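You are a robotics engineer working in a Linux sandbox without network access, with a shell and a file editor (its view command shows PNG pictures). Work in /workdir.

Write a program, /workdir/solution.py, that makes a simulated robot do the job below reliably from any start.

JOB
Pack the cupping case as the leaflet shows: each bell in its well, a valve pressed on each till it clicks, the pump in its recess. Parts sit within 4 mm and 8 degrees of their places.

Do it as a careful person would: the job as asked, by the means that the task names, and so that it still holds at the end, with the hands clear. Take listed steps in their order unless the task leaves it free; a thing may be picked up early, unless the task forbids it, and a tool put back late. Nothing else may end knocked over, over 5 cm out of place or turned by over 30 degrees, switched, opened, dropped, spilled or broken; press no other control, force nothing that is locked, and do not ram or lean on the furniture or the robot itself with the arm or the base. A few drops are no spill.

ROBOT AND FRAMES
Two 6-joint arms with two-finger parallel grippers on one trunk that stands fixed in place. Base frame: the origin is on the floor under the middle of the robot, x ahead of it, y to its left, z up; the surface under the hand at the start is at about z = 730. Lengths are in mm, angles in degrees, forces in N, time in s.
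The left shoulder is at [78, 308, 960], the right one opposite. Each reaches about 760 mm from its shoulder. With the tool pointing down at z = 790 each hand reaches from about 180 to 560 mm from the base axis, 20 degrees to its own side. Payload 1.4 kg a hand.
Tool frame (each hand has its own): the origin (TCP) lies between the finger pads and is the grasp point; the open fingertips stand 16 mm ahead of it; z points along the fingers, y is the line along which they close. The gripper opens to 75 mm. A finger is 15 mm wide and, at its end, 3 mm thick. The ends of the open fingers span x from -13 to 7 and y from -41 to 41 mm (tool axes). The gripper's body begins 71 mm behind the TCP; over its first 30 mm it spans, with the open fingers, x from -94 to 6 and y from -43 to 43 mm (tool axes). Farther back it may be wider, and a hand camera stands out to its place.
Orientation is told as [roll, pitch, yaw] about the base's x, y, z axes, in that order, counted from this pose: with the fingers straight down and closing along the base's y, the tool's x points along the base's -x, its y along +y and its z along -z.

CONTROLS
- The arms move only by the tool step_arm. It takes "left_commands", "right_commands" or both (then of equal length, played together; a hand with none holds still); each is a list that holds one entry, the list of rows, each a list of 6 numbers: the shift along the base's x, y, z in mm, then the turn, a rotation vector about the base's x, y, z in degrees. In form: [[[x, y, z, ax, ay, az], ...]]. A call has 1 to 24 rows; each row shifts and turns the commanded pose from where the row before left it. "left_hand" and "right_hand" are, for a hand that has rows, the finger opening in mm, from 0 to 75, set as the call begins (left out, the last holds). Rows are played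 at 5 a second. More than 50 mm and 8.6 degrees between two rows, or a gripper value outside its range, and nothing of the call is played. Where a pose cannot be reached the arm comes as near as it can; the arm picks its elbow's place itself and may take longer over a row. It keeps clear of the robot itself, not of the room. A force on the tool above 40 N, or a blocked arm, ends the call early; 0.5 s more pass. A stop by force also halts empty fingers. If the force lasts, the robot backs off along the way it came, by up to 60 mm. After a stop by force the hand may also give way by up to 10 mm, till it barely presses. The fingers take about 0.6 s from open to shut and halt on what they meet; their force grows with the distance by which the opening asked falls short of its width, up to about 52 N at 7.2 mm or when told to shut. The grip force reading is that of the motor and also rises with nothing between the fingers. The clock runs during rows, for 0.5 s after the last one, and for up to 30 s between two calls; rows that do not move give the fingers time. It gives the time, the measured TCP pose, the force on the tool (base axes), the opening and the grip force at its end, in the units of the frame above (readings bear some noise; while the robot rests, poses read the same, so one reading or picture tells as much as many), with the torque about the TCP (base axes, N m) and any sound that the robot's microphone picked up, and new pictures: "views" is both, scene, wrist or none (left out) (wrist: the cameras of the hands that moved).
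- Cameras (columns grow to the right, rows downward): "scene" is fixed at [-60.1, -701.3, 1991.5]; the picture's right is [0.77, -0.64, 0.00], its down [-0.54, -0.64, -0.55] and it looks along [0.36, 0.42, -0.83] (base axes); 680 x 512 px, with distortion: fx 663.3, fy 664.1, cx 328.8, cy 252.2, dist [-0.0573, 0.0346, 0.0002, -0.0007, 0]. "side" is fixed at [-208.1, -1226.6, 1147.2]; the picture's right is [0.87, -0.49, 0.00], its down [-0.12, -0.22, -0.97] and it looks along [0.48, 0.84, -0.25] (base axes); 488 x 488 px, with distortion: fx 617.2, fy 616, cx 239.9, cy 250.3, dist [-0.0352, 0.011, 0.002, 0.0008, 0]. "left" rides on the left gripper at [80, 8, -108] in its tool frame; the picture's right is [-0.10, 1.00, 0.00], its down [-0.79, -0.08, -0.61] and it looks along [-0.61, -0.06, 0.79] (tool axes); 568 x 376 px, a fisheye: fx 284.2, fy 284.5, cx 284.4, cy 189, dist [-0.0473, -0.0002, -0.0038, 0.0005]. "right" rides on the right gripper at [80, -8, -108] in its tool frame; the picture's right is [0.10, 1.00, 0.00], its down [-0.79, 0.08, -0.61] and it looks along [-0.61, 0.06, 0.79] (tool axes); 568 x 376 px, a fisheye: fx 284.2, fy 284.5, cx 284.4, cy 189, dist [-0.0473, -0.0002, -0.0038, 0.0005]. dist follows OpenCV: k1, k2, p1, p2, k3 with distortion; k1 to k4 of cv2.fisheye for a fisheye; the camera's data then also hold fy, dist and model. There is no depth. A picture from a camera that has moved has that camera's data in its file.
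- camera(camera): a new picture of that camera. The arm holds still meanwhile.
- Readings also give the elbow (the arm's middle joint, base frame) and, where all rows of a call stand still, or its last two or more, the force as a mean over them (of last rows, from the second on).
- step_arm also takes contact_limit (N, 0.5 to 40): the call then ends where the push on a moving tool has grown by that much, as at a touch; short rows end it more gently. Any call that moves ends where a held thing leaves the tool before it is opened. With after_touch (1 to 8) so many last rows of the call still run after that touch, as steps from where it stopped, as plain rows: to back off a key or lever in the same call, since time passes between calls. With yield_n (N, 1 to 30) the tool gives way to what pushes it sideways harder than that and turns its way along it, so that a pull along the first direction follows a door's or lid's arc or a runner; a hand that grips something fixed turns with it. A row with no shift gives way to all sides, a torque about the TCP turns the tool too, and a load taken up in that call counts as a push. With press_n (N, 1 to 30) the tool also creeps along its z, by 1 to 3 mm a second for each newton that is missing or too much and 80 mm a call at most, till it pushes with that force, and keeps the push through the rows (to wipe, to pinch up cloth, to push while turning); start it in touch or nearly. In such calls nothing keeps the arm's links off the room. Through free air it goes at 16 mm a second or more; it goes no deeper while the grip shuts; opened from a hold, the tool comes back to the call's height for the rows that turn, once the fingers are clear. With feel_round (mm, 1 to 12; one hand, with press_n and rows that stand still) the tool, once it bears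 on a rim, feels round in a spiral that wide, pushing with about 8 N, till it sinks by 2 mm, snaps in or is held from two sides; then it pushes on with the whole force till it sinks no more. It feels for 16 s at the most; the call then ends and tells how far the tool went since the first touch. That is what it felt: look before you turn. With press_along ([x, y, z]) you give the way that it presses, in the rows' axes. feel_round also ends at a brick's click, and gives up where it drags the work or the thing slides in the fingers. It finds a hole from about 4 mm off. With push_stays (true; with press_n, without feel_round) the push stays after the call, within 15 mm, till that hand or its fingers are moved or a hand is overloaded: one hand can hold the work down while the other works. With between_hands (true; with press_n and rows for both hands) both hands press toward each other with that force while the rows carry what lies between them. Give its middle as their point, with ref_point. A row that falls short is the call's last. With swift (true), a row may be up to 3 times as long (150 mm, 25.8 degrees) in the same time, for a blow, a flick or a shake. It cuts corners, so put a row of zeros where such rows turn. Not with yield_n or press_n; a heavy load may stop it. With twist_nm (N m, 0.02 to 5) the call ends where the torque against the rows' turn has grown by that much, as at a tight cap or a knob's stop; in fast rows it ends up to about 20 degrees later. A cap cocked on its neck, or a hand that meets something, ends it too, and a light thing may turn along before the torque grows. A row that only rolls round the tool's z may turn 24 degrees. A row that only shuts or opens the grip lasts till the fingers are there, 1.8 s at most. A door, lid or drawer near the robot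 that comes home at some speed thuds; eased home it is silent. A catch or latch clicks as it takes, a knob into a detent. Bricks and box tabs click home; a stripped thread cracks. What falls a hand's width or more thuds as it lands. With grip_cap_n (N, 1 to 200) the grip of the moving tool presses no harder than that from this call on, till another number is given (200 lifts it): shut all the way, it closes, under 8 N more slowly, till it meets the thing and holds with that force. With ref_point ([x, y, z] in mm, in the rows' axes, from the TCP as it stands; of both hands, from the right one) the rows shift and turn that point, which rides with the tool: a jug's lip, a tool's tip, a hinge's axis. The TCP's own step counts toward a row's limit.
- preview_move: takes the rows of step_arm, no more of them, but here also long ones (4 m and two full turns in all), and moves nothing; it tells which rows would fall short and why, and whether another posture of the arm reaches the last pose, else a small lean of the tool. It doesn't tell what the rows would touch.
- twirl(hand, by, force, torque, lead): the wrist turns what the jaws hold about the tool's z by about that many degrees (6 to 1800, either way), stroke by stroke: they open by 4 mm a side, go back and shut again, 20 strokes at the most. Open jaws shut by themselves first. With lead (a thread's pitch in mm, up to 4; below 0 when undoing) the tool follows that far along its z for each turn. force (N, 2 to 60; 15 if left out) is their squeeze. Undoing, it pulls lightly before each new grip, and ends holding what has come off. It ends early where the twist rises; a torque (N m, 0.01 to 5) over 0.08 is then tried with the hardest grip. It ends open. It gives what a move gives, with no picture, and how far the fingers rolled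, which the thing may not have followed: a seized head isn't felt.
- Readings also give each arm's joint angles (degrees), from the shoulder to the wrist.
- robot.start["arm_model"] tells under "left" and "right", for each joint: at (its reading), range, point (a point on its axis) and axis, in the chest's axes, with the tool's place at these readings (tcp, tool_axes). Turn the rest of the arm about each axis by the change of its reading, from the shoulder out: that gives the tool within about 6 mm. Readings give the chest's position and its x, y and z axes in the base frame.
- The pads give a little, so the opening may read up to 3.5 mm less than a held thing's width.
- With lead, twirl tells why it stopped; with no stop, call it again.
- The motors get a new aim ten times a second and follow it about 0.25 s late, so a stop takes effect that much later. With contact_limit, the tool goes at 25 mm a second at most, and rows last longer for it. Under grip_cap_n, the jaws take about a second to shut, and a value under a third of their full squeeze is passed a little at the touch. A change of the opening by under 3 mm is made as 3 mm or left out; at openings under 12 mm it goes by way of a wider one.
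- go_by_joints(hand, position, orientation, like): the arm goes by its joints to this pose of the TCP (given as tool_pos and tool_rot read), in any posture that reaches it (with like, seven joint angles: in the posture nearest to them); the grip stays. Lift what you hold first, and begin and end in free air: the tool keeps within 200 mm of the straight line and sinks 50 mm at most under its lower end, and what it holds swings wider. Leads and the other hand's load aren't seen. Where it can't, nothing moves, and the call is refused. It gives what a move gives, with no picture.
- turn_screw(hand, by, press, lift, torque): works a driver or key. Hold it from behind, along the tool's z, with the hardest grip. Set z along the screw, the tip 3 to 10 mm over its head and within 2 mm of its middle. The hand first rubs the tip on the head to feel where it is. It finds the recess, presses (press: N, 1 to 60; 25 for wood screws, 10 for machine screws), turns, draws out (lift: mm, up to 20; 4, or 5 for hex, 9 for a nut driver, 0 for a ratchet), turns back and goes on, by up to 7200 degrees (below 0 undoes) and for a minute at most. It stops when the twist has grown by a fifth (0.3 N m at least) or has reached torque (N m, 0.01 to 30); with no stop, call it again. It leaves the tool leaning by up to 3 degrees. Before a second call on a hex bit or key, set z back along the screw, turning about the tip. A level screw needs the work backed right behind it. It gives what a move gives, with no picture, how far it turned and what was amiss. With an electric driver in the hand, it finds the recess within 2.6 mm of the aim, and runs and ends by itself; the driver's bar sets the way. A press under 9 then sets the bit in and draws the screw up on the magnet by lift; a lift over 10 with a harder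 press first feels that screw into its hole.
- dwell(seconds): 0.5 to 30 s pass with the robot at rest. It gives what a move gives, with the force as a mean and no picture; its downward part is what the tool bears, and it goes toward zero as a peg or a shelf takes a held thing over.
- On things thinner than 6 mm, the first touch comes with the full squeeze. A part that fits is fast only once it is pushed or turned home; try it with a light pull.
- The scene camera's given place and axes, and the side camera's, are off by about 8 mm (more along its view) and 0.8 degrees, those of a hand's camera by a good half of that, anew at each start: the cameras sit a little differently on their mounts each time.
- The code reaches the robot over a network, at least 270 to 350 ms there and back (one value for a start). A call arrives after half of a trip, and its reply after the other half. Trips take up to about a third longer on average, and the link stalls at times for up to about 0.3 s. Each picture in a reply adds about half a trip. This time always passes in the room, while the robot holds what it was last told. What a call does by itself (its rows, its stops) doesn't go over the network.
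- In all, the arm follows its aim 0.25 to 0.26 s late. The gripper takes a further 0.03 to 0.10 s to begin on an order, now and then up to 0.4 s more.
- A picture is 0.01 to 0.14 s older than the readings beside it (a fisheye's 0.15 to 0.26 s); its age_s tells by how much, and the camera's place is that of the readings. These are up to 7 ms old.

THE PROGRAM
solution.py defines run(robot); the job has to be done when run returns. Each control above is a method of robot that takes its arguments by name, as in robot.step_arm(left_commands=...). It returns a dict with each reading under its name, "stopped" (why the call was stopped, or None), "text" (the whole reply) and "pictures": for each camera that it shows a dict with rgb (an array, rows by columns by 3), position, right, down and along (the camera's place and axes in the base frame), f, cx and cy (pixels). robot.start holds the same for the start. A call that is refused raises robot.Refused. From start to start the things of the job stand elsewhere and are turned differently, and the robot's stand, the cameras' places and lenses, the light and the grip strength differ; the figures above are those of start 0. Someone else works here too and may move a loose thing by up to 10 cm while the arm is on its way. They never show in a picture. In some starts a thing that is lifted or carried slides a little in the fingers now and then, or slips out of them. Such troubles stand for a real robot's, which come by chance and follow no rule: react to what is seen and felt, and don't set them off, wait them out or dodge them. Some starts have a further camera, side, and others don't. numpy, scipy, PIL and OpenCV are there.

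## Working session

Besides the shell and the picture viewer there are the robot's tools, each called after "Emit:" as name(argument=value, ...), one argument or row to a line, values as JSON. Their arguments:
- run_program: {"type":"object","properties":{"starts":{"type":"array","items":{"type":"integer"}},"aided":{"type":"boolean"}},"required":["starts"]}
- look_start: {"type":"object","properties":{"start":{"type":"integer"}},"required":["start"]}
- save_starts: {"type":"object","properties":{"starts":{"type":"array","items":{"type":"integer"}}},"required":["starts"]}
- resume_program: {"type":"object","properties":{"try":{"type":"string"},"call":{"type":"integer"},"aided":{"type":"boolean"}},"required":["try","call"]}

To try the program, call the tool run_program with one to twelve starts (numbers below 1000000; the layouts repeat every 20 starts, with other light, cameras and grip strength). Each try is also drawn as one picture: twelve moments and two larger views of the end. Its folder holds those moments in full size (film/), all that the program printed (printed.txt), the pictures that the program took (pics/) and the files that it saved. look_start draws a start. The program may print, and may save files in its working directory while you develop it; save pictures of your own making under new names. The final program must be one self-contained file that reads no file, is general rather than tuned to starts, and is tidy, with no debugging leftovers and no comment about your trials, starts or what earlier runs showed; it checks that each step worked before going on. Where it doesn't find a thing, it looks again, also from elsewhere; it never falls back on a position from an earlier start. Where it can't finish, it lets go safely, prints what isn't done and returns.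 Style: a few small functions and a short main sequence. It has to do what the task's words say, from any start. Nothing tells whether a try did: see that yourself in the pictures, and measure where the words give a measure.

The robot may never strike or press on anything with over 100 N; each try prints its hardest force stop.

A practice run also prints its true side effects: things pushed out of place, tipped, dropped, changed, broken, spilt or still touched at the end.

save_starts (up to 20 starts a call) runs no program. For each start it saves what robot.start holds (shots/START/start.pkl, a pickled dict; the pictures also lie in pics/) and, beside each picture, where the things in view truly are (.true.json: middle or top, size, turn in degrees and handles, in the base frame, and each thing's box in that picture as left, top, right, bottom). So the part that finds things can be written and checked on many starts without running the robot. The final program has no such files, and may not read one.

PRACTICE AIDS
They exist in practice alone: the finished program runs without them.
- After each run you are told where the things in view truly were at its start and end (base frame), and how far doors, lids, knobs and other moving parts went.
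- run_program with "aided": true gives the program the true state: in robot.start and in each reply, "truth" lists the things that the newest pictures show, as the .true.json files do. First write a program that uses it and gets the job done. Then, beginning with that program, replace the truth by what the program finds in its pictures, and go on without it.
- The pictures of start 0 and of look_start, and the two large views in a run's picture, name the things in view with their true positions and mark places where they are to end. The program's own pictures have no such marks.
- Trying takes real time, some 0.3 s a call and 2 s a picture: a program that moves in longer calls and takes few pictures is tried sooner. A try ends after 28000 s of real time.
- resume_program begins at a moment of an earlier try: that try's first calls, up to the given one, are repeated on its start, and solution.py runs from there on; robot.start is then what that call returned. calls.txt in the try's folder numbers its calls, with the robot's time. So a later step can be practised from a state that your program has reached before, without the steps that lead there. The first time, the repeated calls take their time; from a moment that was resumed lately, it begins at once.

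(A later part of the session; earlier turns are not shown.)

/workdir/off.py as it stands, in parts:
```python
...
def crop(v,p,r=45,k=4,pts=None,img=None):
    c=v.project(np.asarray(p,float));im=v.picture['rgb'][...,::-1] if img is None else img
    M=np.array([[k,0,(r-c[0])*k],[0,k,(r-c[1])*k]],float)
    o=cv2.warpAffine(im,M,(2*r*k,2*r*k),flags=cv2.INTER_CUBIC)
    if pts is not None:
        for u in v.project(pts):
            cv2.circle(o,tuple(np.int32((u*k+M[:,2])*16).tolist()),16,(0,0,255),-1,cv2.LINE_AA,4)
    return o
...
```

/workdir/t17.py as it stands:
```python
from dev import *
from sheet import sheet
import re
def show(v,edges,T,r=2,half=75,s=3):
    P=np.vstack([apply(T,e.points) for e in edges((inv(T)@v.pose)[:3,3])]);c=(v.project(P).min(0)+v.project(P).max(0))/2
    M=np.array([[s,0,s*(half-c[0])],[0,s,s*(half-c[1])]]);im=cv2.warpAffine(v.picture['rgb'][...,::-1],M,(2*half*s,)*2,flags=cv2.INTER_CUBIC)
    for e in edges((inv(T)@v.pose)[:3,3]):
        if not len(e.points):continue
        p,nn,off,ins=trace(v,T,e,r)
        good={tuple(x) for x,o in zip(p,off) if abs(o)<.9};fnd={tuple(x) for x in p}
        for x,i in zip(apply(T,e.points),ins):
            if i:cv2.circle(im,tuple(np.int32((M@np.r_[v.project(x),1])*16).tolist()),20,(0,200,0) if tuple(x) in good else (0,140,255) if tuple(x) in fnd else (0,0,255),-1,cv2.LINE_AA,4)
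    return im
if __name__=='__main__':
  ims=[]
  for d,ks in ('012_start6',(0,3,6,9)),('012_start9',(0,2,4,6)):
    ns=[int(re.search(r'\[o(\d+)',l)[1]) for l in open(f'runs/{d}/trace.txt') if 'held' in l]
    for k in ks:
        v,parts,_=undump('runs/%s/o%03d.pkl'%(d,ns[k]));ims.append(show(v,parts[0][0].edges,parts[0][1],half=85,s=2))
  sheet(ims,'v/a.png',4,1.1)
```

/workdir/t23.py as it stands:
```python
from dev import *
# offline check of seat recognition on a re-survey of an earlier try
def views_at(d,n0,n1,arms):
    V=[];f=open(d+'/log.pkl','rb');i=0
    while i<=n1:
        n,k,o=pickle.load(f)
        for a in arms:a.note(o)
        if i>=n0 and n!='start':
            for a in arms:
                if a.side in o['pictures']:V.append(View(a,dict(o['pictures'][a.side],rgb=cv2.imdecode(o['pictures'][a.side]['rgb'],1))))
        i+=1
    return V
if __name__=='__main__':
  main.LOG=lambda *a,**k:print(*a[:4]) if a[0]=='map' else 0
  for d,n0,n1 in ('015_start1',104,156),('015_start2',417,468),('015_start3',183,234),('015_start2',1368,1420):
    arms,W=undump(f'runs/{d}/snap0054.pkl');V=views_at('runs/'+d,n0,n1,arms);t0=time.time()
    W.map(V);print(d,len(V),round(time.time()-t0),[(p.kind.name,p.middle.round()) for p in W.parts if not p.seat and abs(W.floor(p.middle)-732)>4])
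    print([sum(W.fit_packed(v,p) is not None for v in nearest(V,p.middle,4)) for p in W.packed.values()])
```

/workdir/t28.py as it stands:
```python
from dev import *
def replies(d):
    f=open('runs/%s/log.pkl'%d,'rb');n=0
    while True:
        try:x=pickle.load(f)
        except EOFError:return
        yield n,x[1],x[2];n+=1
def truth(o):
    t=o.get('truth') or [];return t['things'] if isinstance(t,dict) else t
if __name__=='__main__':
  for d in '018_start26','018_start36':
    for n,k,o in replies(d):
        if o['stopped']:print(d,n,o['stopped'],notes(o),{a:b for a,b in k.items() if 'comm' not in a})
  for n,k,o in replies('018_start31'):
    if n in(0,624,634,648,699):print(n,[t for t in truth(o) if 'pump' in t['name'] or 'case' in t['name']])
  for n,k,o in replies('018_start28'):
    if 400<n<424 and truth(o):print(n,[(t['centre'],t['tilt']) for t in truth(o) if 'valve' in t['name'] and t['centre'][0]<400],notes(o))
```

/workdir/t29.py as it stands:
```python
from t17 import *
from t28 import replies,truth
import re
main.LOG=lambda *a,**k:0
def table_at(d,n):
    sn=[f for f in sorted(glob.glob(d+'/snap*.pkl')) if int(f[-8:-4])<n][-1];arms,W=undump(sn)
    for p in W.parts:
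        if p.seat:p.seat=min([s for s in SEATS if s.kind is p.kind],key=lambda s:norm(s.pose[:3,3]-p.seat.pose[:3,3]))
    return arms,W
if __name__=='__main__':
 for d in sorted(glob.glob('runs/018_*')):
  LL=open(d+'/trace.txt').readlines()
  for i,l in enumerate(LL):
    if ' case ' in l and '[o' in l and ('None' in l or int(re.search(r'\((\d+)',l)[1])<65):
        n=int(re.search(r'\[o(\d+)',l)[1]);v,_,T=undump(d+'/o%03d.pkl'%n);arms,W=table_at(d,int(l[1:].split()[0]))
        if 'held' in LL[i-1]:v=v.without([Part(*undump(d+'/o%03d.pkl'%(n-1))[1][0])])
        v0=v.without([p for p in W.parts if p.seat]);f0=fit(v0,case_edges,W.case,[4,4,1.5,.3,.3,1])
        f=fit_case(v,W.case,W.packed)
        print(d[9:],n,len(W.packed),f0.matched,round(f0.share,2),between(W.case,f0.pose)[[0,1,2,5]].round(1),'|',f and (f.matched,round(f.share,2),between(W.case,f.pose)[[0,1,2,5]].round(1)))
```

Emit:
run_program(
  starts=[119,114,112,101,102,103,105,106,107,108],
  aided=false,
)

```text
start 119: the program ran to its end; ended at 2233 s after 1085 calls; force stops 0; side effects: none; picture: runs/022_start119/film.png
truly, at the start (base frame, mm): cupping case middle [530.0, 0.0, 744.0], turned -90.0 degrees; medium cupping bell middle [520.0, 285.0, 766.0], turned -20.0 degrees; large cupping bell middle [415.0, 291.0, 766.0], turned 171.0 degrees; large cupping bell middle [597.0, 378.0, 766.0], turned -62.0 degrees; large cupping bell middle [492.0, 482.0, 762.0], turned -95.0 degrees; small cupping bell middle [619.0, 213.0, 766.0], turned -39.0 degrees; small cupping bell middle [506.0, 215.0, 766.0], turned 69.0 degrees; medium cupping bell middle [638.0, 277.0, 766.0], turned -95.0 degrees; medium cupping bell middle [500.0, 391.0, 766.0], turned 0.0 degrees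; hand pump middle [484.0, -290.0, 750.0], turned -5.0 degrees; cup valve middle [354.0, -106.0, 738.0], turned -4.0 degrees; cup valve middle [368.0, -156.0, 738.0], turned 178.0 degrees; cup valve middle [567.0, -428.0, 742.0], turned -28.0 degrees; cup valve middle [610.0, -395.0, 745.0], turned 0.0 degrees; cup valve middle [581.0, -187.0, 742.0], turned -27.0 degrees; cup valve middle [616.0, -289.0, 742.0], turned 71.0 degrees
truly, at the end (base frame, mm): cupping case middle [530.0, 0.0, 744.0], turned -90.0 degrees; medium cupping bell middle [520.0, 285.0, 766.0], turned -20.0 degrees; large cupping bell middle [603.0, -36.0, 767.0], turned 123.0 degrees; large cupping bell middle [603.0, 34.0, 767.0], turned -100.0 degrees; large cupping bell middle [418.0, -222.0, 766.0], turned 152.0 degrees; small cupping bell middle [619.0, 213.0, 766.0], turned -39.0 degrees; small cupping bell middle [506.0, 215.0, 766.0], turned 69.0 degrees; medium cupping bell middle [638.0, 277.0, 766.0], turned -95.0 degrees; medium cupping bell middle [500.0, 391.0, 766.0], turned 0.0 degrees; hand pump middle [484.0, -290.0, 750.0], turned -5.0 degrees; cup valve middle [354.0, -106.0, 738.0], turned -4.0 degrees; cup valve middle [368.0, -156.0, 738.0], turned 178.0 degrees; cup valve middle [567.0, -428.0, 742.0], turned -117.0 degrees; cup valve middle [610.0, -395.0, 745.0], turned 0.0 degrees; cup valve middle [580.0, -189.0, 743.0], turned -115.0 degrees; cup valve middle [615.0, -288.0, 743.0], turned 143.0 degrees
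a large bell is not where it was
no large bell was found
no large bell was found
no large bell was found
no large bell was found
no large bell was found
no large bell was found
no large bell was found
no large bell was found
no large bell was found
no large bell was found
no large bell was found
no large bell was found
no large bell was found
no large bell was found
no large bell was found
no large bell was found
no large bell was found
no large bell was found
no large bell was found
not packed: large bell, medium bell, medium bell, medium bell, small bell, small bell, valve, valve, valve, valve, valve, valve, valve, valve, pump

start 114: the program ran to its end; ended at 1262 s after 805 calls; force stops 0; side effects: none; picture: runs/022_start114/film.png
truly, at the start (base frame, mm): cupping case middle [386.0, -96.0, 744.0], turned -88.0 degrees; medium cupping bell middle [276.0, 176.0, 766.0], turned 15.0 degrees; large cupping bell middle [389.0, 376.0, 762.0], turned -15.0 degrees; large cupping bell middle [464.0, 289.0, 766.0], turned 79.0 degrees; large cupping bell middle [270.0, 271.0, 766.0], turned 115.0 degrees; small cupping bell middle [491.0, 217.0, 766.0], turned -75.0 degrees; small cupping bell middle [263.0, 382.0, 762.0], turned 11.0 degrees; medium cupping bell middle [433.0, 178.0, 766.0], turned 11.0 degrees; medium cupping bell middle [362.0, 218.0, 766.0], turned -139.0 degrees; hand pump middle [332.0, -318.0, 750.0], turned -178.0 degrees; cup valve middle [205.0, -334.0, 742.0], turned -26.0 degrees; cup valve middle [460.0, -375.0, 745.0], turned 0.0 degrees; cup valve middle [460.0, -435.0, 745.0], turned 0.0 degrees; cup valve middle [470.0, -524.0, 742.0], turned -61.0 degrees; cup valve middle [229.0, -201.0, 738.0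], turned 179.0 degrees; cup valve middle [225.0, -139.0, 738.0], turned 66.0 degrees
truly, at the end (base frame, mm): cupping case middle [386.0, -97.0, 744.0], turned -88.0 degrees; medium cupping bell middle [388.0, -132.0, 767.0], turned -19.0 degrees; large cupping bell middle [459.0, -131.0, 767.0], turned -118.0 degrees; large cupping bell middle [455.0, -60.0, 767.0], turned 37.0 degrees; large cupping bell middle [461.0, -199.0, 767.0], turned 85.0 degrees; small cupping bell middle [383.0, 8.0, 767.0], turned -157.0 degrees; small cupping bell middle [386.0, -61.0, 767.0], turned 45.0 degrees; medium cupping bell middle [454.0, 12.0, 767.0], turned -9.0 degrees; medium cupping bell middle [390.0, -203.0, 767.0], turned -171.0 degrees; hand pump middle [314.0, -99.0, 758.0], turned -89.0 degrees; cup valve middle [386.0, -61.0, 801.0], turned -130.0 degrees; cup valve middle [459.0, -131.0, 801.0], turned 51.0 degrees; cup valve middle [455.0, -60.0, 801.0], turned 54.0 degrees; cup valve middle [388.0, -132.0, 801.0], turned -155.0 degrees; cup valve middle [383.0, 8.0, 801.0], turned 49.0 degrees; cup valve middle [454.0, 12.0, 801.0], turned -114.0 degrees
the case is packed

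start 112: the program ran to its end; ended at 1291 s after 811 calls; force stops 0; side effects: none; picture: runs/022_start112/film.png
truly, at the start (base frame, mm): cupping case middle [380.0, 100.0, 744.0], turned -90.0 degrees; medium cupping bell middle [233.0, 410.0, 766.0], turned 26.0 degrees; large cupping bell middle [377.0, 448.0, 766.0], turned -103.0 degrees; large cupping bell middle [470.0, 492.0, 766.0], turned 45.0 degrees; large cupping bell middle [260.0, 580.0, 762.0], turned 65.0 degrees; small cupping bell middle [450.0, 319.0, 766.0], turned 0.0 degrees; small cupping bell middle [370.0, 515.0, 766.0], turned 79.0 degrees; medium cupping bell middle [477.0, 389.0, 766.0], turned 98.0 degrees; medium cupping bell middle [356.0, 315.0, 766.0], turned 87.0 degrees; hand pump middle [272.0, -178.0, 750.0], turned 51.0 degrees; cup valve middle [393.0, -135.0, 742.0], turned 86.0 degrees; cup valve middle [434.0, -112.0, 742.0], turned -136.0 degrees; cup valve middle [432.0, -261.0, 742.0], turned -137.0 degrees; cup valve middle [446.0, -301.0, 745.0], turned 1.0 degrees; cup valve middle [232.0, 11.0, 738.0], turned -48.0 degrees; cup valve middle [230.0, -33.0, 738.0], turned -39.0 degrees
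truly, at the end (base frame, mm): cupping case middle [380.0, 100.0, 744.0], turned -90.0 degrees; medium cupping bell middle [381.0, -6.0, 767.0], turned -91.0 degrees; large cupping bell middle [453.0, 134.0, 767.0], turned -150.0 degrees; large cupping bell middle [451.0, 65.0, 767.0], turned -8.0 degrees; large cupping bell middle [453.0, -6.0, 767.0], turned -61.0 degrees; small cupping bell middle [381.0, 136.0, 767.0], turned -37.0 degrees; small cupping bell middle [381.0, 205.0, 767.0], turned 28.0 degrees; medium cupping bell middle [382.0, 65.0, 767.0], turned 36.0 degrees; medium cupping bell middle [452.0, 205.0, 767.0], turned 45.0 degrees; hand pump middle [307.0, 101.0, 758.0], turned -90.0 degrees; cup valve middle [452.0, 205.0, 801.0], turned -49.0 degrees; cup valve middle [451.0, 65.0, 801.0], turned 23.0 degrees; cup valve middle [453.0, -6.0, 801.0], turned 48.0 degrees; cup valve middle [453.0, 134.0, 801.0], turned 49.0 degrees; cup valve middle [381.0, 136.0, 801.0], turned -7.0 degrees; cup valve middle [381.0, 205.0, 801.0], turned -23.0 degrees
the grip on a valve failed
the case is packed

start 101: the program ran to its end; ended at 1879 s after 1068 calls; force stops 0; side effects: none; picture: runs/022_start101/film.png
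truly, at the start (base frame, mm): cupping case middle [484.0, -109.0, 744.0], turned -90.0 degrees; medium cupping bell middle [344.0, 145.0, 766.0], turned 90.0 degrees; large cupping bell middle [453.0, 379.0, 762.0], turned -90.0 degrees; large cupping bell middle [550.0, 291.0, 766.0], turned 0.0 degrees; large cupping bell middle [450.0, 119.0, 766.0], turned 0.0 degrees; small cupping bell middle [532.0, 106.0, 766.0], turned -92.0 degrees; small cupping bell middle [310.0, 207.0, 766.0], turned 131.0 degrees; medium cupping bell middle [586.0, 211.0, 766.0], turned 174.0 degrees; medium cupping bell middle [369.0, 282.0, 766.0], turned 85.0 degrees; hand pump middle [365.0, -406.0, 750.0], turned 86.0 degrees; cup valve middle [528.0, -374.0, 742.0], turned 96.0 degrees; cup valve middle [543.0, -341.0, 742.0], turned -173.0 degrees; cup valve middle [547.0, -456.0, 742.0], turned 148.0 degrees; cup valve middle [568.0, -286.0, 743.0], turned 178.0 degrees; cup valve middle [426.0, -362.0, 743.0], turned -95.0 degrees; cup valve middle [318.0, -146.0, 738.0], turned -162.0 degrees
truly, at the end (base frame, mm): cupping case middle [484.0, -109.0, 744.0], turned -90.0 degrees; medium cupping bell middle [557.0, -4.0, 767.0], turned 94.0 degrees; large cupping bell middle [558.0, -213.0, 767.0], turned 110.0 degrees; large cupping bell middle [557.0, -144.0, 767.0], turned -84.0 degrees; large cupping bell middle [556.0, -75.0, 767.0], turned -27.0 degrees; small cupping bell middle [486.0, -3.0, 767.0], turned -113.0 degrees; small cupping bell middle [485.0, -75.0, 767.0], turned 103.0 degrees; medium cupping bell middle [486.0, -144.0, 767.0], turned 131.0 degrees; medium cupping bell middle [486.0, -215.0, 767.0], turned 23.0 degrees; hand pump middle [411.0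, -109.0, 758.0], turned -90.0 degrees; cup valve middle [486.0, -215.0, 801.0], turned 179.0 degrees; cup valve middle [486.0, -144.0, 801.0], turned -171.0 degrees; cup valve middle [485.0, -75.0, 801.0], turned 70.0 degrees; cup valve middle [486.0, -3.0, 801.0], turned -113.0 degrees; cup valve middle [558.0, -213.0, 801.0], turned -155.0 degrees; cup valve middle [557.0, -4.0, 801.0], turned -106.0 degrees
a large bell is not where it was
a medium bell was not brought over
the fingers did not get round a valve
the fingers did not get round a valve
the case is packed

start 102: the program ran to its end; ended at 1456 s after 891 calls; force stops 0; side effects: none; picture: runs/022_start102/film.png
truly, at the start (base frame, mm): cupping case middle [518.0, -46.0, 744.0], turned 95.0 degrees; medium cupping bell middle [434.0, 289.0, 766.0], turned 43.0 degrees; large cupping bell middle [331.0, 154.0, 766.0], turned 178.0 degrees; large cupping bell middle [550.0, 341.0, 766.0], turned 0.0 degrees; large cupping bell middle [410.0, 171.0, 766.0], turned 87.0 degrees; small cupping bell middle [538.0, 157.0, 766.0], turned 167.0 degrees; small cupping bell middle [313.0, 355.0, 766.0], turned 118.0 degrees; medium cupping bell middle [550.0, 255.0, 766.0], turned 0.0 degrees; medium cupping bell middle [474.0, 432.0, 762.0], turned 31.0 degrees; hand pump middle [365.0, -356.0, 750.0], turned 86.0 degrees; cup valve middle [345.0, -95.0, 738.0], turned 110.0 degrees; cup valve middle [553.0, -270.0, 742.0], turned 91.0 degrees; cup valve middle [528.0, -400.0, 742.0], turned 170.0 degrees; cup valve middle [541.0, -468.0, 742.0], turned -23.0 degrees; cup valve middle [306.0, -306.0, 742.0], turned 92.0 degrees; cup valve middle [430.0, -256.0, 742.0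], turned -138.0 degrees
truly, at the end (base frame, mm): cupping case middle [518.0, -46.0, 744.0], turned 95.0 degrees; medium cupping bell middle [513.0, -11.0, 767.0], turned -4.0 degrees; large cupping bell middle [449.0, -87.0, 767.0], turned 141.0 degrees; large cupping bell middle [443.0, -18.0, 767.0], turned -45.0 degrees; large cupping bell middle [437.0, 53.0, 767.0], turned 53.0 degrees; small cupping bell middle [524.0, -152.0, 767.0], turned 156.0 degrees; small cupping bell middle [518.0, -80.0, 767.0], turned 43.0 degrees; medium cupping bell middle [454.0, -156.0, 767.0], turned -41.0 degrees; medium cupping bell middle [509.0, 57.0, 767.0], turned -74.0 degrees; hand pump middle [590.0, -40.0, 758.0], turned 95.0 degrees; cup valve middle [449.0, -87.0, 801.0], turned -151.0 degrees; cup valve middle [509.0, 57.0, 801.0], turned -136.0 degrees; cup valve middle [443.0, -18.0, 801.0], turned 99.0 degrees; cup valve middle [518.0, -80.0, 801.0], turned 103.0 degrees; cup valve middle [524.0, -152.0, 801.0], turned 166.0 degrees; cup valve middle [513.0, -11.0, 801.0], turned 86.0 degrees
a medium bell is not where it was
the fingers did not get round a valve
the case is packed

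start 103: the program ran to its end; ended at 1500 s after 886 calls; force stops 0; side effects: none; picture: runs/022_start103/film.png
truly, at the start (base frame, mm): cupping case middle [530.0, 50.0, 744.0], turned -90.0 degrees; medium cupping bell middle [373.0, 360.0, 766.0], turned -177.0 degrees; large cupping bell middle [400.0, 269.0, 766.0], turned 0.0 degrees; large cupping bell middle [624.0, 438.0, 766.0], turned 42.0 degrees; large cupping bell middle [500.0, 325.0, 766.0], turned -136.0 degrees; small cupping bell middle [576.0, 294.0, 766.0], turned 111.0 degrees; small cupping bell middle [462.0, 536.0, 762.0], turned 141.0 degrees; medium cupping bell middle [600.0, 355.0, 766.0], turned 0.0 degrees; medium cupping bell middle [389.0, 454.0, 766.0], turned 0.0 degrees; hand pump middle [417.0, -258.0, 750.0], turned 87.0 degrees; cup valve middle [591.0, -143.0, 742.0], turned -92.0 degrees; cup valve middle [479.0, -194.0, 742.0], turned 45.0 degrees; cup valve middle [586.0, -307.0, 742.0], turned 140.0 degrees; cup valve middle [613.0, -345.0, 745.0], turned 1.0 degrees; cup valve middle [355.0, -209.0, 742.0], turned 143.0 degrees; cup valve middle [568.0, -189.0, 742.0], turned -57.0 degrees
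truly, at the end (base frame, mm): cupping case middle [534.0, 49.0, 744.0], turned -90.0 degrees; medium cupping bell middle [534.0, 15.0, 767.0], turned 142.0 degrees; large cupping bell middle [605.0, -57.0, 767.0], turned -23.0 degrees; large cupping bell middle [604.0, 15.0, 767.0], turned -13.0 degrees; large cupping bell middle [604.0, 85.0, 767.0], turned -153.0 degrees; small cupping bell middle [534.0, 155.0, 767.0], turned 81.0 degrees; small cupping bell middle [535.0, 84.0, 767.0], turned 36.0 degrees; medium cupping bell middle [536.0, -57.0, 767.0], turned -44.0 degrees; medium cupping bell middle [605.0, 153.0, 767.0], turned -60.0 degrees; hand pump middle [462.0, 50.0, 758.0], turned -90.0 degrees; cup valve middle [536.0, -57.0, 801.0], turned -48.0 degrees; cup valve middle [605.0, 153.0, 801.0], turned 18.0 degrees; cup valve middle [604.0, 15.0, 801.0], turned 140.0 degrees; cup valve middle [535.0, 84.0, 801.0], turned 57.0 degrees; cup valve middle [605.0, -57.0, 801.0], turned -131.0 degrees; cup valve middle [534.0, 155.0, 801.0], turned 44.0 degrees
a small bell is not where it was
no valve was found
the case is packed

start 105: the program ran to its end; ended at 1156 s after 717 calls; force stops 0; side effects: none; picture: runs/022_start105/film.png
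truly, at the start (base frame, mm): cupping case middle [486.0, -1.0, 744.0], turned -91.0 degrees; medium cupping bell middle [324.0, 481.0, 762.0], turned -106.0 degrees; large cupping bell middle [509.0, 201.0, 766.0], turned -75.0 degrees; large cupping bell middle [566.0, 387.0, 766.0], turned 0.0 degrees; large cupping bell middle [336.0, 369.0, 766.0], turned -169.0 degrees; small cupping bell middle [580.0, 186.0, 766.0], turned -155.0 degrees; small cupping bell middle [487.0, 478.0, 762.0], turned 164.0 degrees; medium cupping bell middle [575.0, 286.0, 766.0], turned 95.0 degrees; medium cupping bell middle [490.0, 388.0, 766.0], turned -165.0 degrees; hand pump middle [356.0, -280.0, 750.0], turned 109.0 degrees; cup valve middle [453.0, -251.0, 742.0], turned 32.0 degrees; cup valve middle [560.0, -275.0, 745.0], turned 0.0 degrees; cup valve middle [560.0, -335.0, 745.0], turned 0.0 degrees; cup valve middle [560.0, -395.0, 745.0], turned 0.0 degrees; cup valve middle [530.0, -218.0, 742.0], turned -176.0 degrees; cup valve middle [511.0, -277.0, 742.0], turned 48.0 degrees
truly, at the end (base frame, mm): cupping case middle [487.0, -1.0, 744.0], turned -91.0 degrees; medium cupping bell middle [487.0, -107.0, 767.0], turned 172.0 degrees; large cupping bell middle [558.0, -38.0, 767.0], turned -113.0 degrees; large cupping bell middle [559.0, 32.0, 767.0], turned -45.0 degrees; large cupping bell middle [557.0, -109.0, 767.0], turned 102.0 degrees; small cupping bell middle [488.0, 35.0, 767.0], turned -176.0 degrees; small cupping bell middle [489.0, 105.0, 767.0], turned -163.0 degrees; medium cupping bell middle [561.0, 102.0, 767.0], turned 72.0 degrees; medium cupping bell middle [487.0, -36.0, 767.0], turned 137.0 degrees; hand pump middle [414.0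, 2.0, 758.0], turned -90.0 degrees; cup valve middle [487.0, -36.0, 801.0], turned -160.0 degrees; cup valve middle [557.0, -109.0, 801.0], turned 24.0 degrees; cup valve middle [559.0, 32.0, 801.0], turned 39.0 degrees; cup valve middle [558.0, -38.0, 801.0], turned 40.0 degrees; cup valve middle [561.0, 102.0, 801.0], turned 124.0 degrees; cup valve middle [488.0, 35.0, 801.0], turned -141.0 degrees
the case is packed

start 106: the program ran to its end; ended at 1298 s after 789 calls; force stops 0; side effects: none; picture: runs/022_start106/film.png
truly, at the start (base frame, mm): cupping case middle [446.0, 98.0, 744.0], turned -88.0 degrees; medium cupping bell middle [367.0, 382.0, 766.0], turned 162.0 degrees; large cupping bell middle [375.0, 467.0, 766.0], turned 34.0 degrees; large cupping bell middle [500.0, 491.0, 766.0], turned 0.0 degrees; large cupping bell middle [386.0, 301.0, 766.0], turned -155.0 degrees; small cupping bell middle [538.0, 410.0, 766.0], turned 96.0 degrees; small cupping bell middle [426.0, 565.0, 762.0], turned 169.0 degrees; medium cupping bell middle [475.0, 384.0, 766.0], turned -105.0 degrees; medium cupping bell middle [282.0, 420.0, 766.0], turned -168.0 degrees; hand pump middle [315.0, -206.0, 750.0], turned 86.0 degrees; cup valve middle [510.0, -115.0, 745.0], turned 0.0 degrees; cup valve middle [488.0, -196.0, 742.0], turned -128.0 degrees; cup valve middle [489.0, -313.0, 743.0], turned 90.0 degrees; cup valve middle [479.0, -274.0, 743.0], turned -153.0 degrees; cup valve middle [463.0, -118.0, 742.0], turned 77.0 degrees; cup valve middle [391.0, -187.0, 743.0], turned 125.0 degrees
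truly, at the end (base frame, mm): cupping case middle [446.0, 98.0, 744.0], turned -88.0 degrees; medium cupping bell middle [514.0, 205.0, 767.0], turned 116.0 degrees; large cupping bell middle [516.0, 136.0, 767.0], turned -14.0 degrees; large cupping bell middle [518.0, 66.0, 767.0], turned -43.0 degrees; large cupping bell middle [521.0, -6.0, 767.0], turned 170.0 degrees; small cupping bell middle [448.0, 134.0, 767.0], turned 62.0 degrees; small cupping bell middle [444.0, 204.0, 767.0], turned 148.0 degrees; medium cupping bell middle [448.0, 63.0, 767.0], turned -138.0 degrees; medium cupping bell middle [450.0, -7.0, 767.0], turned 104.0 degrees; hand pump middle [374.0, 97.0, 758.0], turned -88.0 degrees; cup valve middle [516.0, 136.0, 801.0], turned 22.0 degrees; cup valve middle [514.0, 205.0, 801.0], turned 138.0 degrees; cup valve middle [448.0, 134.0, 801.0], turned -139.0 degrees; cup valve middle [450.0, -7.0, 801.0], turned -168.0 degrees; cup valve middle [444.0, 204.0, 801.0], turned -98.0 degrees; cup valve middle [448.0, 63.0, 801.0], turned 139.0 degrees
the grip on a valve failed
the case is packed

start 107: the program ran to its end; ended at 1352 s after 913 calls; force stops 0; side effects: none; picture: runs/022_start107/film.png
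truly, at the start (base frame, mm): cupping case middle [471.0, -99.0, 744.0], turned -92.0 degrees; medium cupping bell middle [389.0, 270.0, 766.0], turned 100.0 degrees; large cupping bell middle [300.0, 119.0, 766.0], turned 0.0 degrees; large cupping bell middle [500.0, 291.0, 766.0], turned 0.0 degrees; large cupping bell middle [400.0, 119.0, 766.0], turned 0.0 degrees; small cupping bell middle [466.0, 146.0, 766.0], turned -10.0 degrees; small cupping bell middle [417.0, 375.0, 762.0], turned -55.0 degrees; medium cupping bell middle [472.0, 207.0, 766.0], turned -176.0 degrees; medium cupping bell middle [309.0, 219.0, 766.0], turned -165.0 degrees; hand pump middle [315.0, -406.0, 750.0], turned 86.0 degrees; cup valve middle [285.0, -180.0, 738.0], turned -124.0 degrees; cup valve middle [508.0, -333.0, 743.0], turned -61.0 degrees; cup valve middle [465.0, -510.0, 742.0], turned 90.0 degrees; cup valve middle [510.0, -495.0, 745.0], turned 0.0 degrees; cup valve middle [376.0, -305.0, 743.0], turned -88.0 degrees; cup valve middle [465.0, -298.0, 743.0], turned -52.0 degrees
truly, at the end (base frame, mm): cupping case middle [471.0, -99.0, 744.0], turned -92.0 degrees; medium cupping bell middle [546.0, 2.0, 767.0], turned 75.0 degrees; large cupping bell middle [543.0, -68.0, 767.0], turned -23.0 degrees; large cupping bell middle [537.0, -207.0, 767.0], turned -61.0 degrees; large cupping bell middle [540.0, -137.0, 767.0], turned -25.0 degrees; small cupping bell middle [476.0, 7.0, 767.0], turned -24.0 degrees; small cupping bell middle [474.0, -64.0, 767.0], turned -118.0 degrees; medium cupping bell middle [467.0, -205.0, 767.0], turned 164.0 degrees; medium cupping bell middle [470.0, -135.0, 767.0], turned 145.0 degrees; hand pump middle [399.0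, -96.0, 758.0], turned -92.0 degrees; cup valve middle [470.0, -135.0, 801.0], turned -27.0 degrees; cup valve middle [476.0, 7.0, 801.0], turned -96.0 degrees; cup valve middle [546.0, 2.0, 801.0], turned 92.0 degrees; cup valve middle [543.0, -68.0, 801.0], turned 48.0 degrees; cup valve middle [540.0, -137.0, 801.0], turned -153.0 degrees; cup valve middle [467.0, -205.0, 801.0], turned -160.0 degrees
the case is packed

start 108: the program ran to its end; ended at 1582 s after 960 calls; force stops 0; side effects: none; picture: runs/022_start108/film.png
truly, at the start (base frame, mm): cupping case middle [538.0, -2.0, 744.0], turned -93.0 degrees; medium cupping bell middle [458.0, 386.0, 766.0], turned -159.0 degrees; large cupping bell middle [515.0, 480.0, 762.0], turned 148.0 degrees; large cupping bell middle [627.0, 378.0, 766.0], turned 161.0 degrees; large cupping bell middle [526.0, 207.0, 766.0], turned -177.0 degrees; small cupping bell middle [643.0, 203.0, 766.0], turned 142.0 degrees; small cupping bell middle [390.0, 292.0, 766.0], turned 113.0 degrees; medium cupping bell middle [620.0, 301.0, 766.0], turned 98.0 degrees; medium cupping bell middle [371.0, 378.0, 766.0], turned -73.0 degrees; hand pump middle [415.0, -306.0, 750.0], turned 86.0 degrees; cup valve middle [559.0, -288.0, 742.0], turned 87.0 degrees; cup valve middle [609.0, -247.0, 742.0], turned 2.0 degrees; cup valve middle [586.0, -325.0, 742.0], turned -149.0 degrees; cup valve middle [593.0, -366.0, 742.0], turned -148.0 degrees; cup valve middle [359.0, -108.0, 738.0], turned -90.0 degrees; cup valve middle [553.0, -253.0, 742.0], turned 18.0 degrees
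truly, at the end (base frame, mm): cupping case middle [538.0, -2.0, 744.0], turned -93.0 degrees; medium cupping bell middle [540.0, -37.0, 767.0], turned 165.0 degrees; large cupping bell middle [608.0, -40.0, 767.0], turned 1.0 degrees; large cupping bell middle [605.0, -110.0, 767.0], turned 93.0 degrees; large cupping bell middle [612.0, 30.0, 767.0], turned 169.0 degrees; small cupping bell middle [541.0, 32.0, 767.0], turned 126.0 degrees; small cupping bell middle [545.0, 103.0, 767.0], turned 100.0 degrees; medium cupping bell middle [534.0, -109.0, 767.0], turned 44.0 degrees; medium cupping bell middle [615.0, 100.0, 767.0], turned -119.0 degrees; hand pump middle [466.0, 3.0, 758.0], turned -92.0 degrees; cup valve middle [540.0, -37.0, 801.0], turned 33.0 degrees; cup valve middle [545.0, 103.0, 801.0], turned -113.0 degrees; cup valve middle [608.0, -40.0, 801.0], turned 126.0 degrees; cup valve middle [612.0, 30.0, 801.0], turned 163.0 degrees; cup valve middle [605.0, -110.0, 801.0], turned 122.0 degrees; cup valve middle [534.0, -109.0, 801.0], turned -169.0 degrees
a valve is not where it was
a bell is no longer in its well
the case is packed
```

```bash
cd /workdir && ls runs/022_start119 runs/022_start119/film && ls runs/022_start119/pics | wc -l && python3 -c "
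from PIL import Image
print(Image.open('runs/022_start119/film.png').size)
import glob
for f in sorted(glob.glob('runs/022_start114/film/*')):print(f,Image.open(f).size if f.endswith('png') else '')
"
```

```text
runs/022_start119:
calls.txt
film
film.png
pics
printed.txt
solution.py

runs/022_start119/film:
00_0s.png
01_53s.png
02_125s.png
03_200s.png
04_317s.png
05_495s.png
06_798s.png
07_985s.png
08_1212s.png
09_1490s.png
10_1832s.png
11_2233s.png
986
(1280, 1000)
runs/022_start114/film/00_0s.png (640, 400)
runs/022_start114/film/01_35s.png (640, 400)
runs/022_start114/film/02_83s.png (640, 400)
runs/022_start114/film/03_149s.png (640, 400)
runs/022_start114/film/04_212s.png (640, 400)
runs/022_start114/film/05_293s.png (640, 400)
runs/022_start114/film/06_455s.png (640, 400)
runs/022_start114/film/07_626s.png (640, 400)
runs/022_start114/film/08_812s.png (640, 400)
runs/022_start114/film/09_952s.png (640, 400)
runs/022_start114/film/10_1112s.png (640, 400)
runs/022_start114/film/11_1262s.png (640, 400)
```

View /workdir/runs/022_start119/film.png

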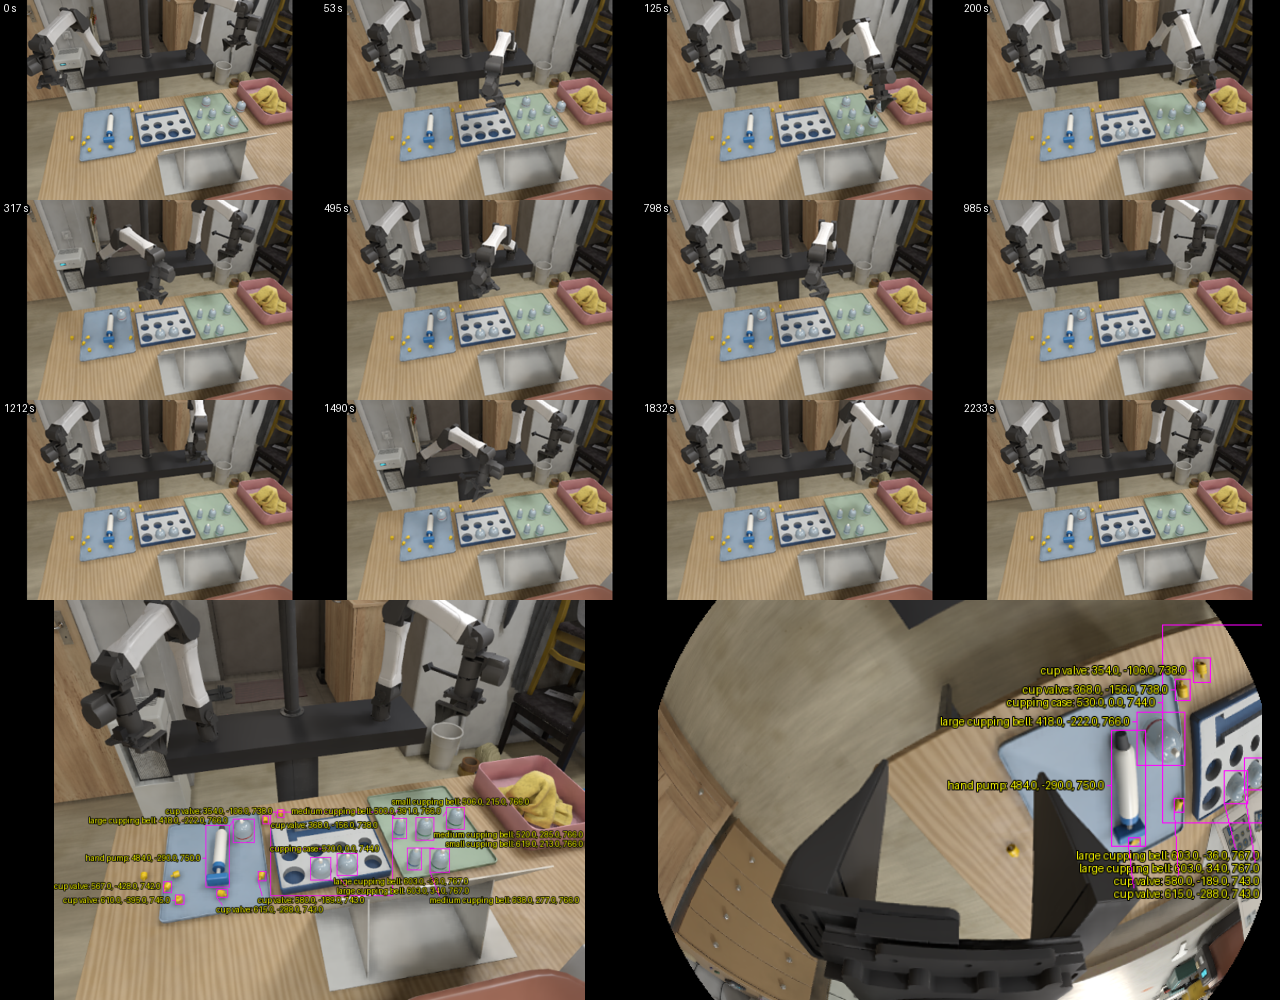

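```bash
cd /workdir && cat > ends.py <<'E'
import sys,glob
from PIL import Image,ImageDraw
ds=sorted(glob.glob('runs/%s_start*'%sys.argv[1]));n=len(ds);c=3
W=Image.new('RGB',(c*640,((n+c-1)//c)*360))
for i,d in enumerate(ds):
    im=Image.open(sorted(glob.glob(d+'/film/*.png'))[-1]).convert('RGB').crop((110,170,470,370)).resize((640,356),Image.LANCZOS)
    ImageDraw.Draw(im).text((4,4),d[5:],fill=(255,0,0));W.paste(im,(i%c*640,i//c*360))
W.save('v/a.png')
E
python3 ends.py 022; ls runs/022_start114/pics | tail -30 | head -5; cat t42.py; head -5 runs/022_start119/calls.txt | cut -c1-400; cat runs/022_start119/pics/$(ls runs/022_start119/pics | grep json | tail -1)
```

```text
831_left.json
831_left.png
833_left.json
833_left.png
835_left.json
from t29 import *
from t23 import views_at
d,n0,n1=sys.argv[1],int(sys.argv[2]),int(sys.argv[3]);kinds=[*BELLS.values()] if sys.argv[4]=='b' else [VALVE]
d='runs/'+d;arms,W=table_at(d,n1+2);W.failures=[]
V=views_at(d,n0,n1,arms);oi=Table.identify;fails=[]
def ident(self,ks,views,place):
    r=oi(self,ks,views,place)
    if ks[0] in kinds:
        print('seed',place.round(),r and (r.kind.name,r.middle.round()))
        if r is None:fails.append((ks,place))
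    return r
Table.identify=ident;W.map(V)
print([W.missing(k) for k in kinds],W.case[:2,3])
for n,k,o in replies(d[5:]):
    if n==n1 or n==0:print([(t['name'][:5],t['centre']) for t in truth(o) if ('bell' if sys.argv[4]=='b' else 'valve') in t['name'] or 'case' in t['name']])
ims=[]
for ks,place in fails[:3]:
    vs=nearest(V,place,3)
    for v in vs:
        F=[(fit(v,k.edges,T,RESTING),k) for k in ks for T in W.guesses(k,vs,place)[:1]];f,k=max(F,key=lambda x:x[0].score)
        print(place.round(),k.name,f.matched,f.in_sight,round(f.share,2),f.pose[:3,3].round());ims.append(show(v,k.edges,f.pose,half=55,s=3))
if ims:sheet(ims,'v/a.png',3,.9)
1 1.9 s step_arm
2 3.8 s step_arm
3 4.8 s step_arm
4 5.8 s step_arm
5 8.0 s step_arm
{"position": [461.5, -101.0, 1016.0], "right": [-0.9059, -0.4183, 0.0671], "down": [-0.3772, 0.8685, 0.3218], "along": [-0.1929, 0.2662, -0.9445], "f": 284.2, "cx": 284.4, "cy": 189.0, "fy": 284.5, "dist": [-0.0473, -0.0002, -0.0038, 0.0005], "model": "fisheye", "age_s": 0.254}
```

View /workdir/v/a.png

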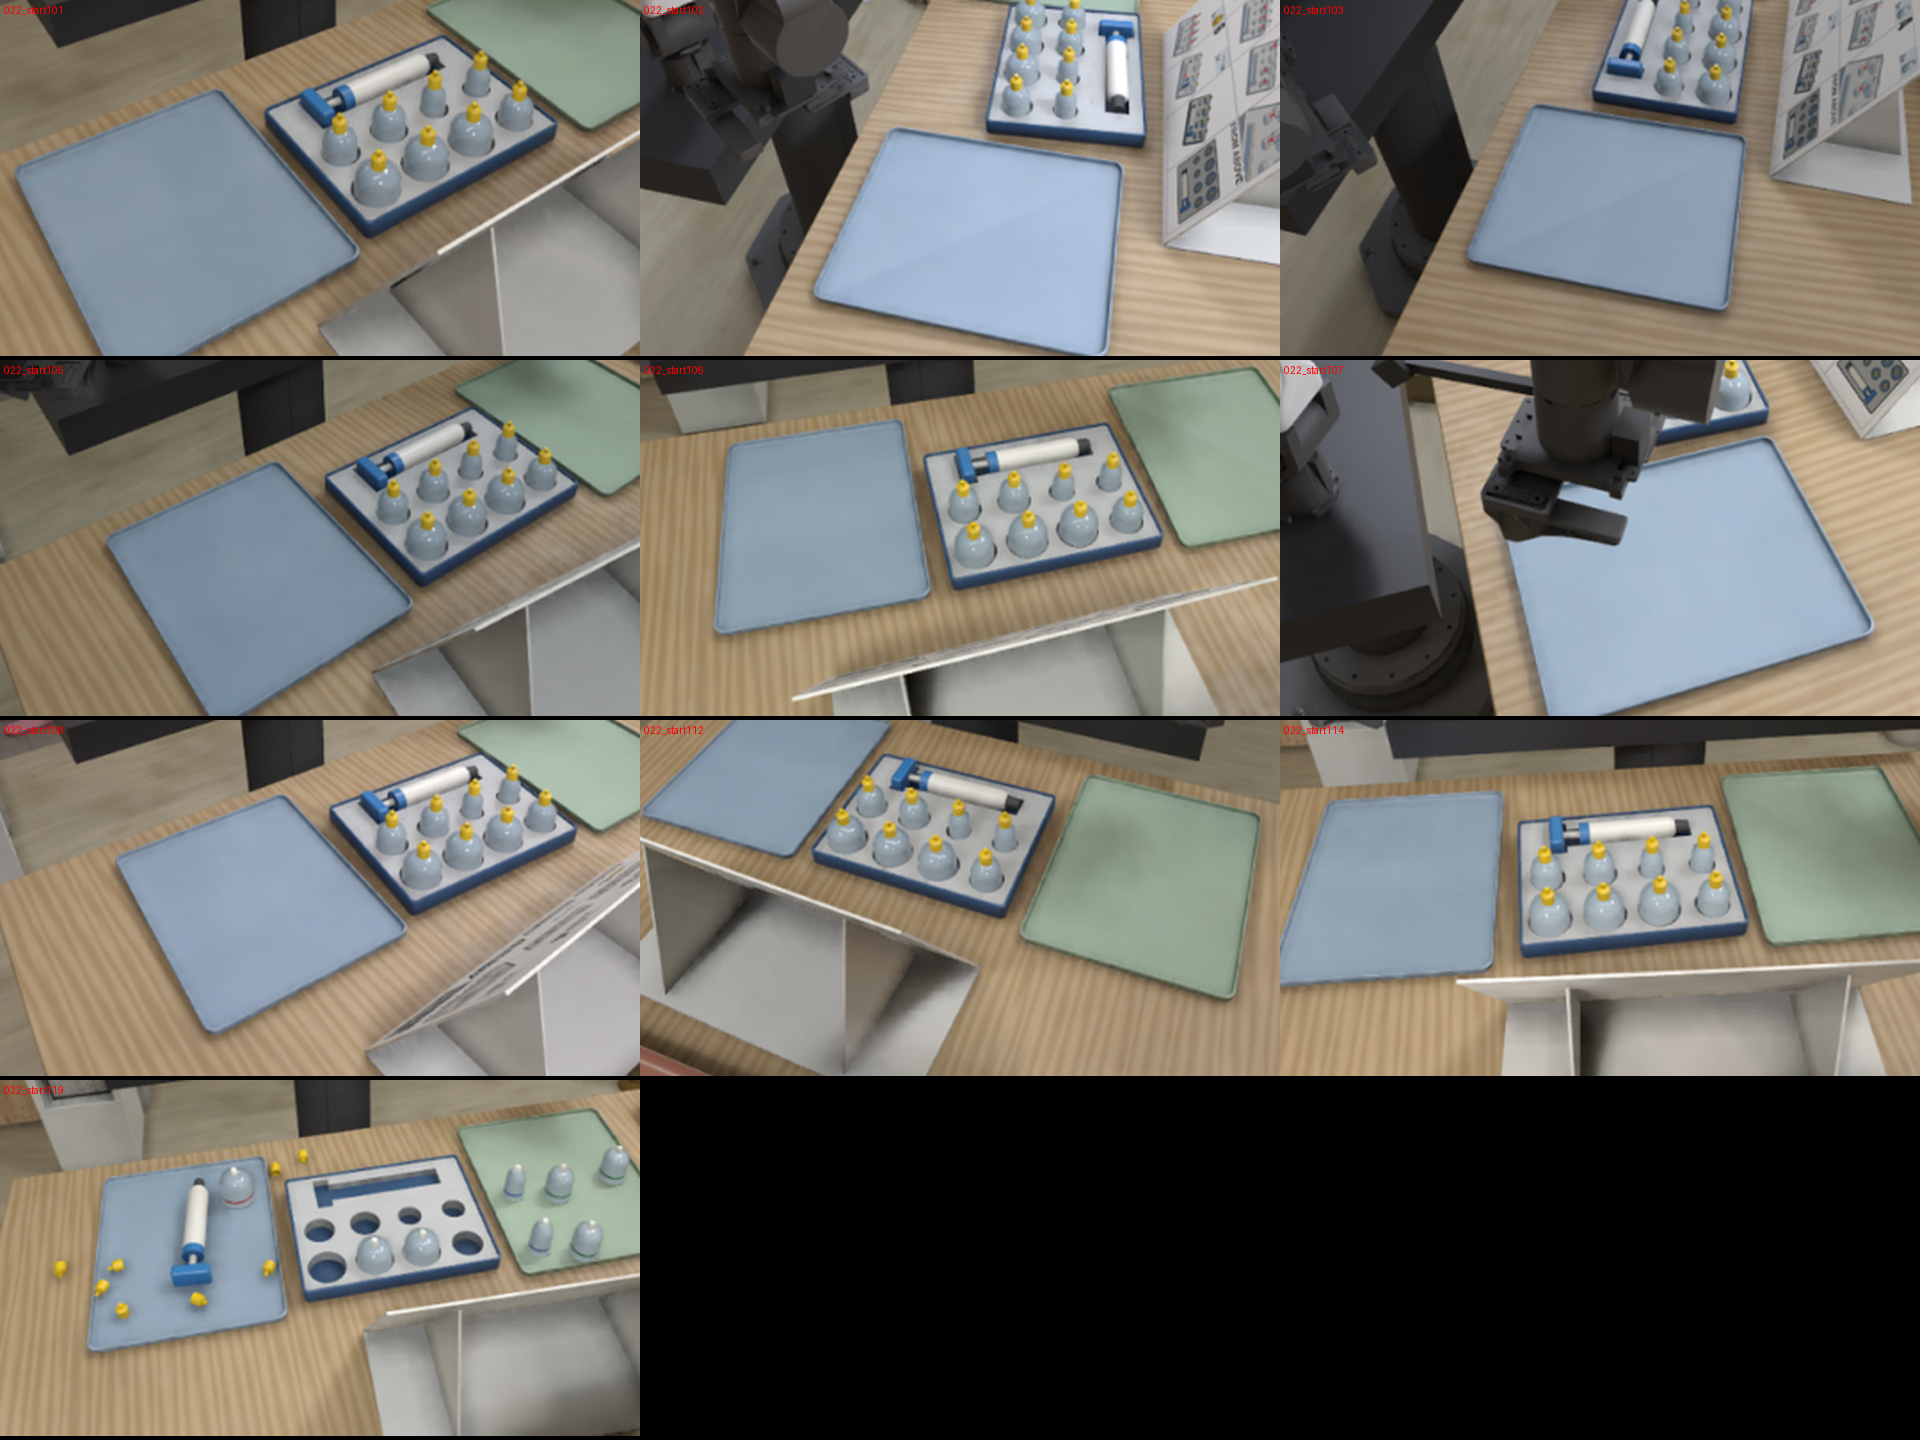

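```bash
cd /workdir && cat > ends.py <<'E'
"""end pictures, cropped round the yellow valves"""
import sys,glob,numpy as np
from PIL import Image,ImageDraw
ds=[d for d in sorted(glob.glob('runs/%s_start*'%sys.argv[1])) if len(sys.argv)<3 or d.split('start')[1] in sys.argv[2:]];n=len(ds);c=min(n,4)
W=Image.new('RGB',(c*400,((n+c-1)//c)*300))
from scipy.ndimage import uniform_filter,label
for i,d in enumerate(ds):
    im=Image.open(sorted(glob.glob(d+'/film/*.png'))[-1]).convert('RGB');a=np.float32(im)
    y=(a[...,2]<.42*a[...,1])&(a[...,0]>120)&(a[...,1]>.65*a[...,0]);L,k=label(y);sz=np.bincount(L.ravel());y&=(sz[L]<150)
    w=uniform_filter(np.float32(y),90)*uniform_filter(np.float32((a[...,2]>a[...,0]+25)&(a.sum(2)<330)),130);r,q=np.unravel_index(w.argmax(),w.shape)
    im=im.crop((q-110,r-82,q+110,r+83)).resize((400,300),Image.LANCZOS)
    ImageDraw.Draw(im).text((4,4),d[5:],fill=(255,0,0));W.paste(im,(i%c*400,i//c*300))
W.save('v/a.png')
E
python3 ends.py 022 102 103 107; cat t29.py t23.py | head -70
```

```text
from t17 import *
from t28 import replies,truth
import re
main.LOG=lambda *a,**k:0
def table_at(d,n):
    sn=[f for f in sorted(glob.glob(d+'/snap*.pkl')) if int(f[-8:-4])<n][-1];arms,W=undump(sn)
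    for p in W.parts:
        if p.seat:p.seat=min([s for s in SEATS if s.kind is p.kind],key=lambda s:norm(s.pose[:3,3]-p.seat.pose[:3,3]))
    return arms,W
if __name__=='__main__':
 for d in sorted(glob.glob('runs/018_*')):
  LL=open(d+'/trace.txt').readlines()
  for i,l in enumerate(LL):
    if ' case ' in l and '[o' in l and ('None' in l or int(re.search(r'\((\d+)',l)[1])<65):
        n=int(re.search(r'\[o(\d+)',l)[1]);v,_,T=undump(d+'/o%03d.pkl'%n);arms,W=table_at(d,int(l[1:].split()[0]))
        if 'held' in LL[i-1]:v=v.without([Part(*undump(d+'/o%03d.pkl'%(n-1))[1][0])])
        v0=v.without([p for p in W.parts if p.seat]);f0=fit(v0,case_edges,W.case,[4,4,1.5,.3,.3,1])
        f=fit_case(v,W.case,W.packed)
        print(d[9:],n,len(W.packed),f0.matched,round(f0.share,2),between(W.case,f0.pose)[[0,1,2,5]].round(1),'|',f and (f.matched,round(f.share,2),between(W.case,f.pose)[[0,1,2,5]].round(1)))
from dev import *
# offline check of seat recognition on a re-survey of an earlier try
def views_at(d,n0,n1,arms):
    V=[];f=open(d+'/log.pkl','rb');i=0
    while i<=n1:
        n,k,o=pickle.load(f)
        for a in arms:a.note(o)
        if i>=n0 and n!='start':
            for a in arms:
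                if a.side in o['pictures']:V.append(View(a,dict(o['pictures'][a.side],rgb=cv2.imdecode(o['pictures'][a.side]['rgb'],1))))
        i+=1
    return V
if __name__=='__main__':
  main.LOG=lambda *a,**k:print(*a[:4]) if a[0]=='map' else 0
  for d,n0,n1 in ('015_start1',104,156),('015_start2',417,468),('015_start3',183,234),('015_start2',1368,1420):
    arms,W=undump(f'runs/{d}/snap0054.pkl');V=views_at('runs/'+d,n0,n1,arms);t0=time.time()
    W.map(V);print(d,len(V),round(time.time()-t0),[(p.kind.name,p.middle.round()) for p in W.parts if not p.seat and abs(W.floor(p.middle)-732)>4])
    print([sum(W.fit_packed(v,p) is not None for v in nearest(V,p.middle,4)) for p in W.packed.values()])
```

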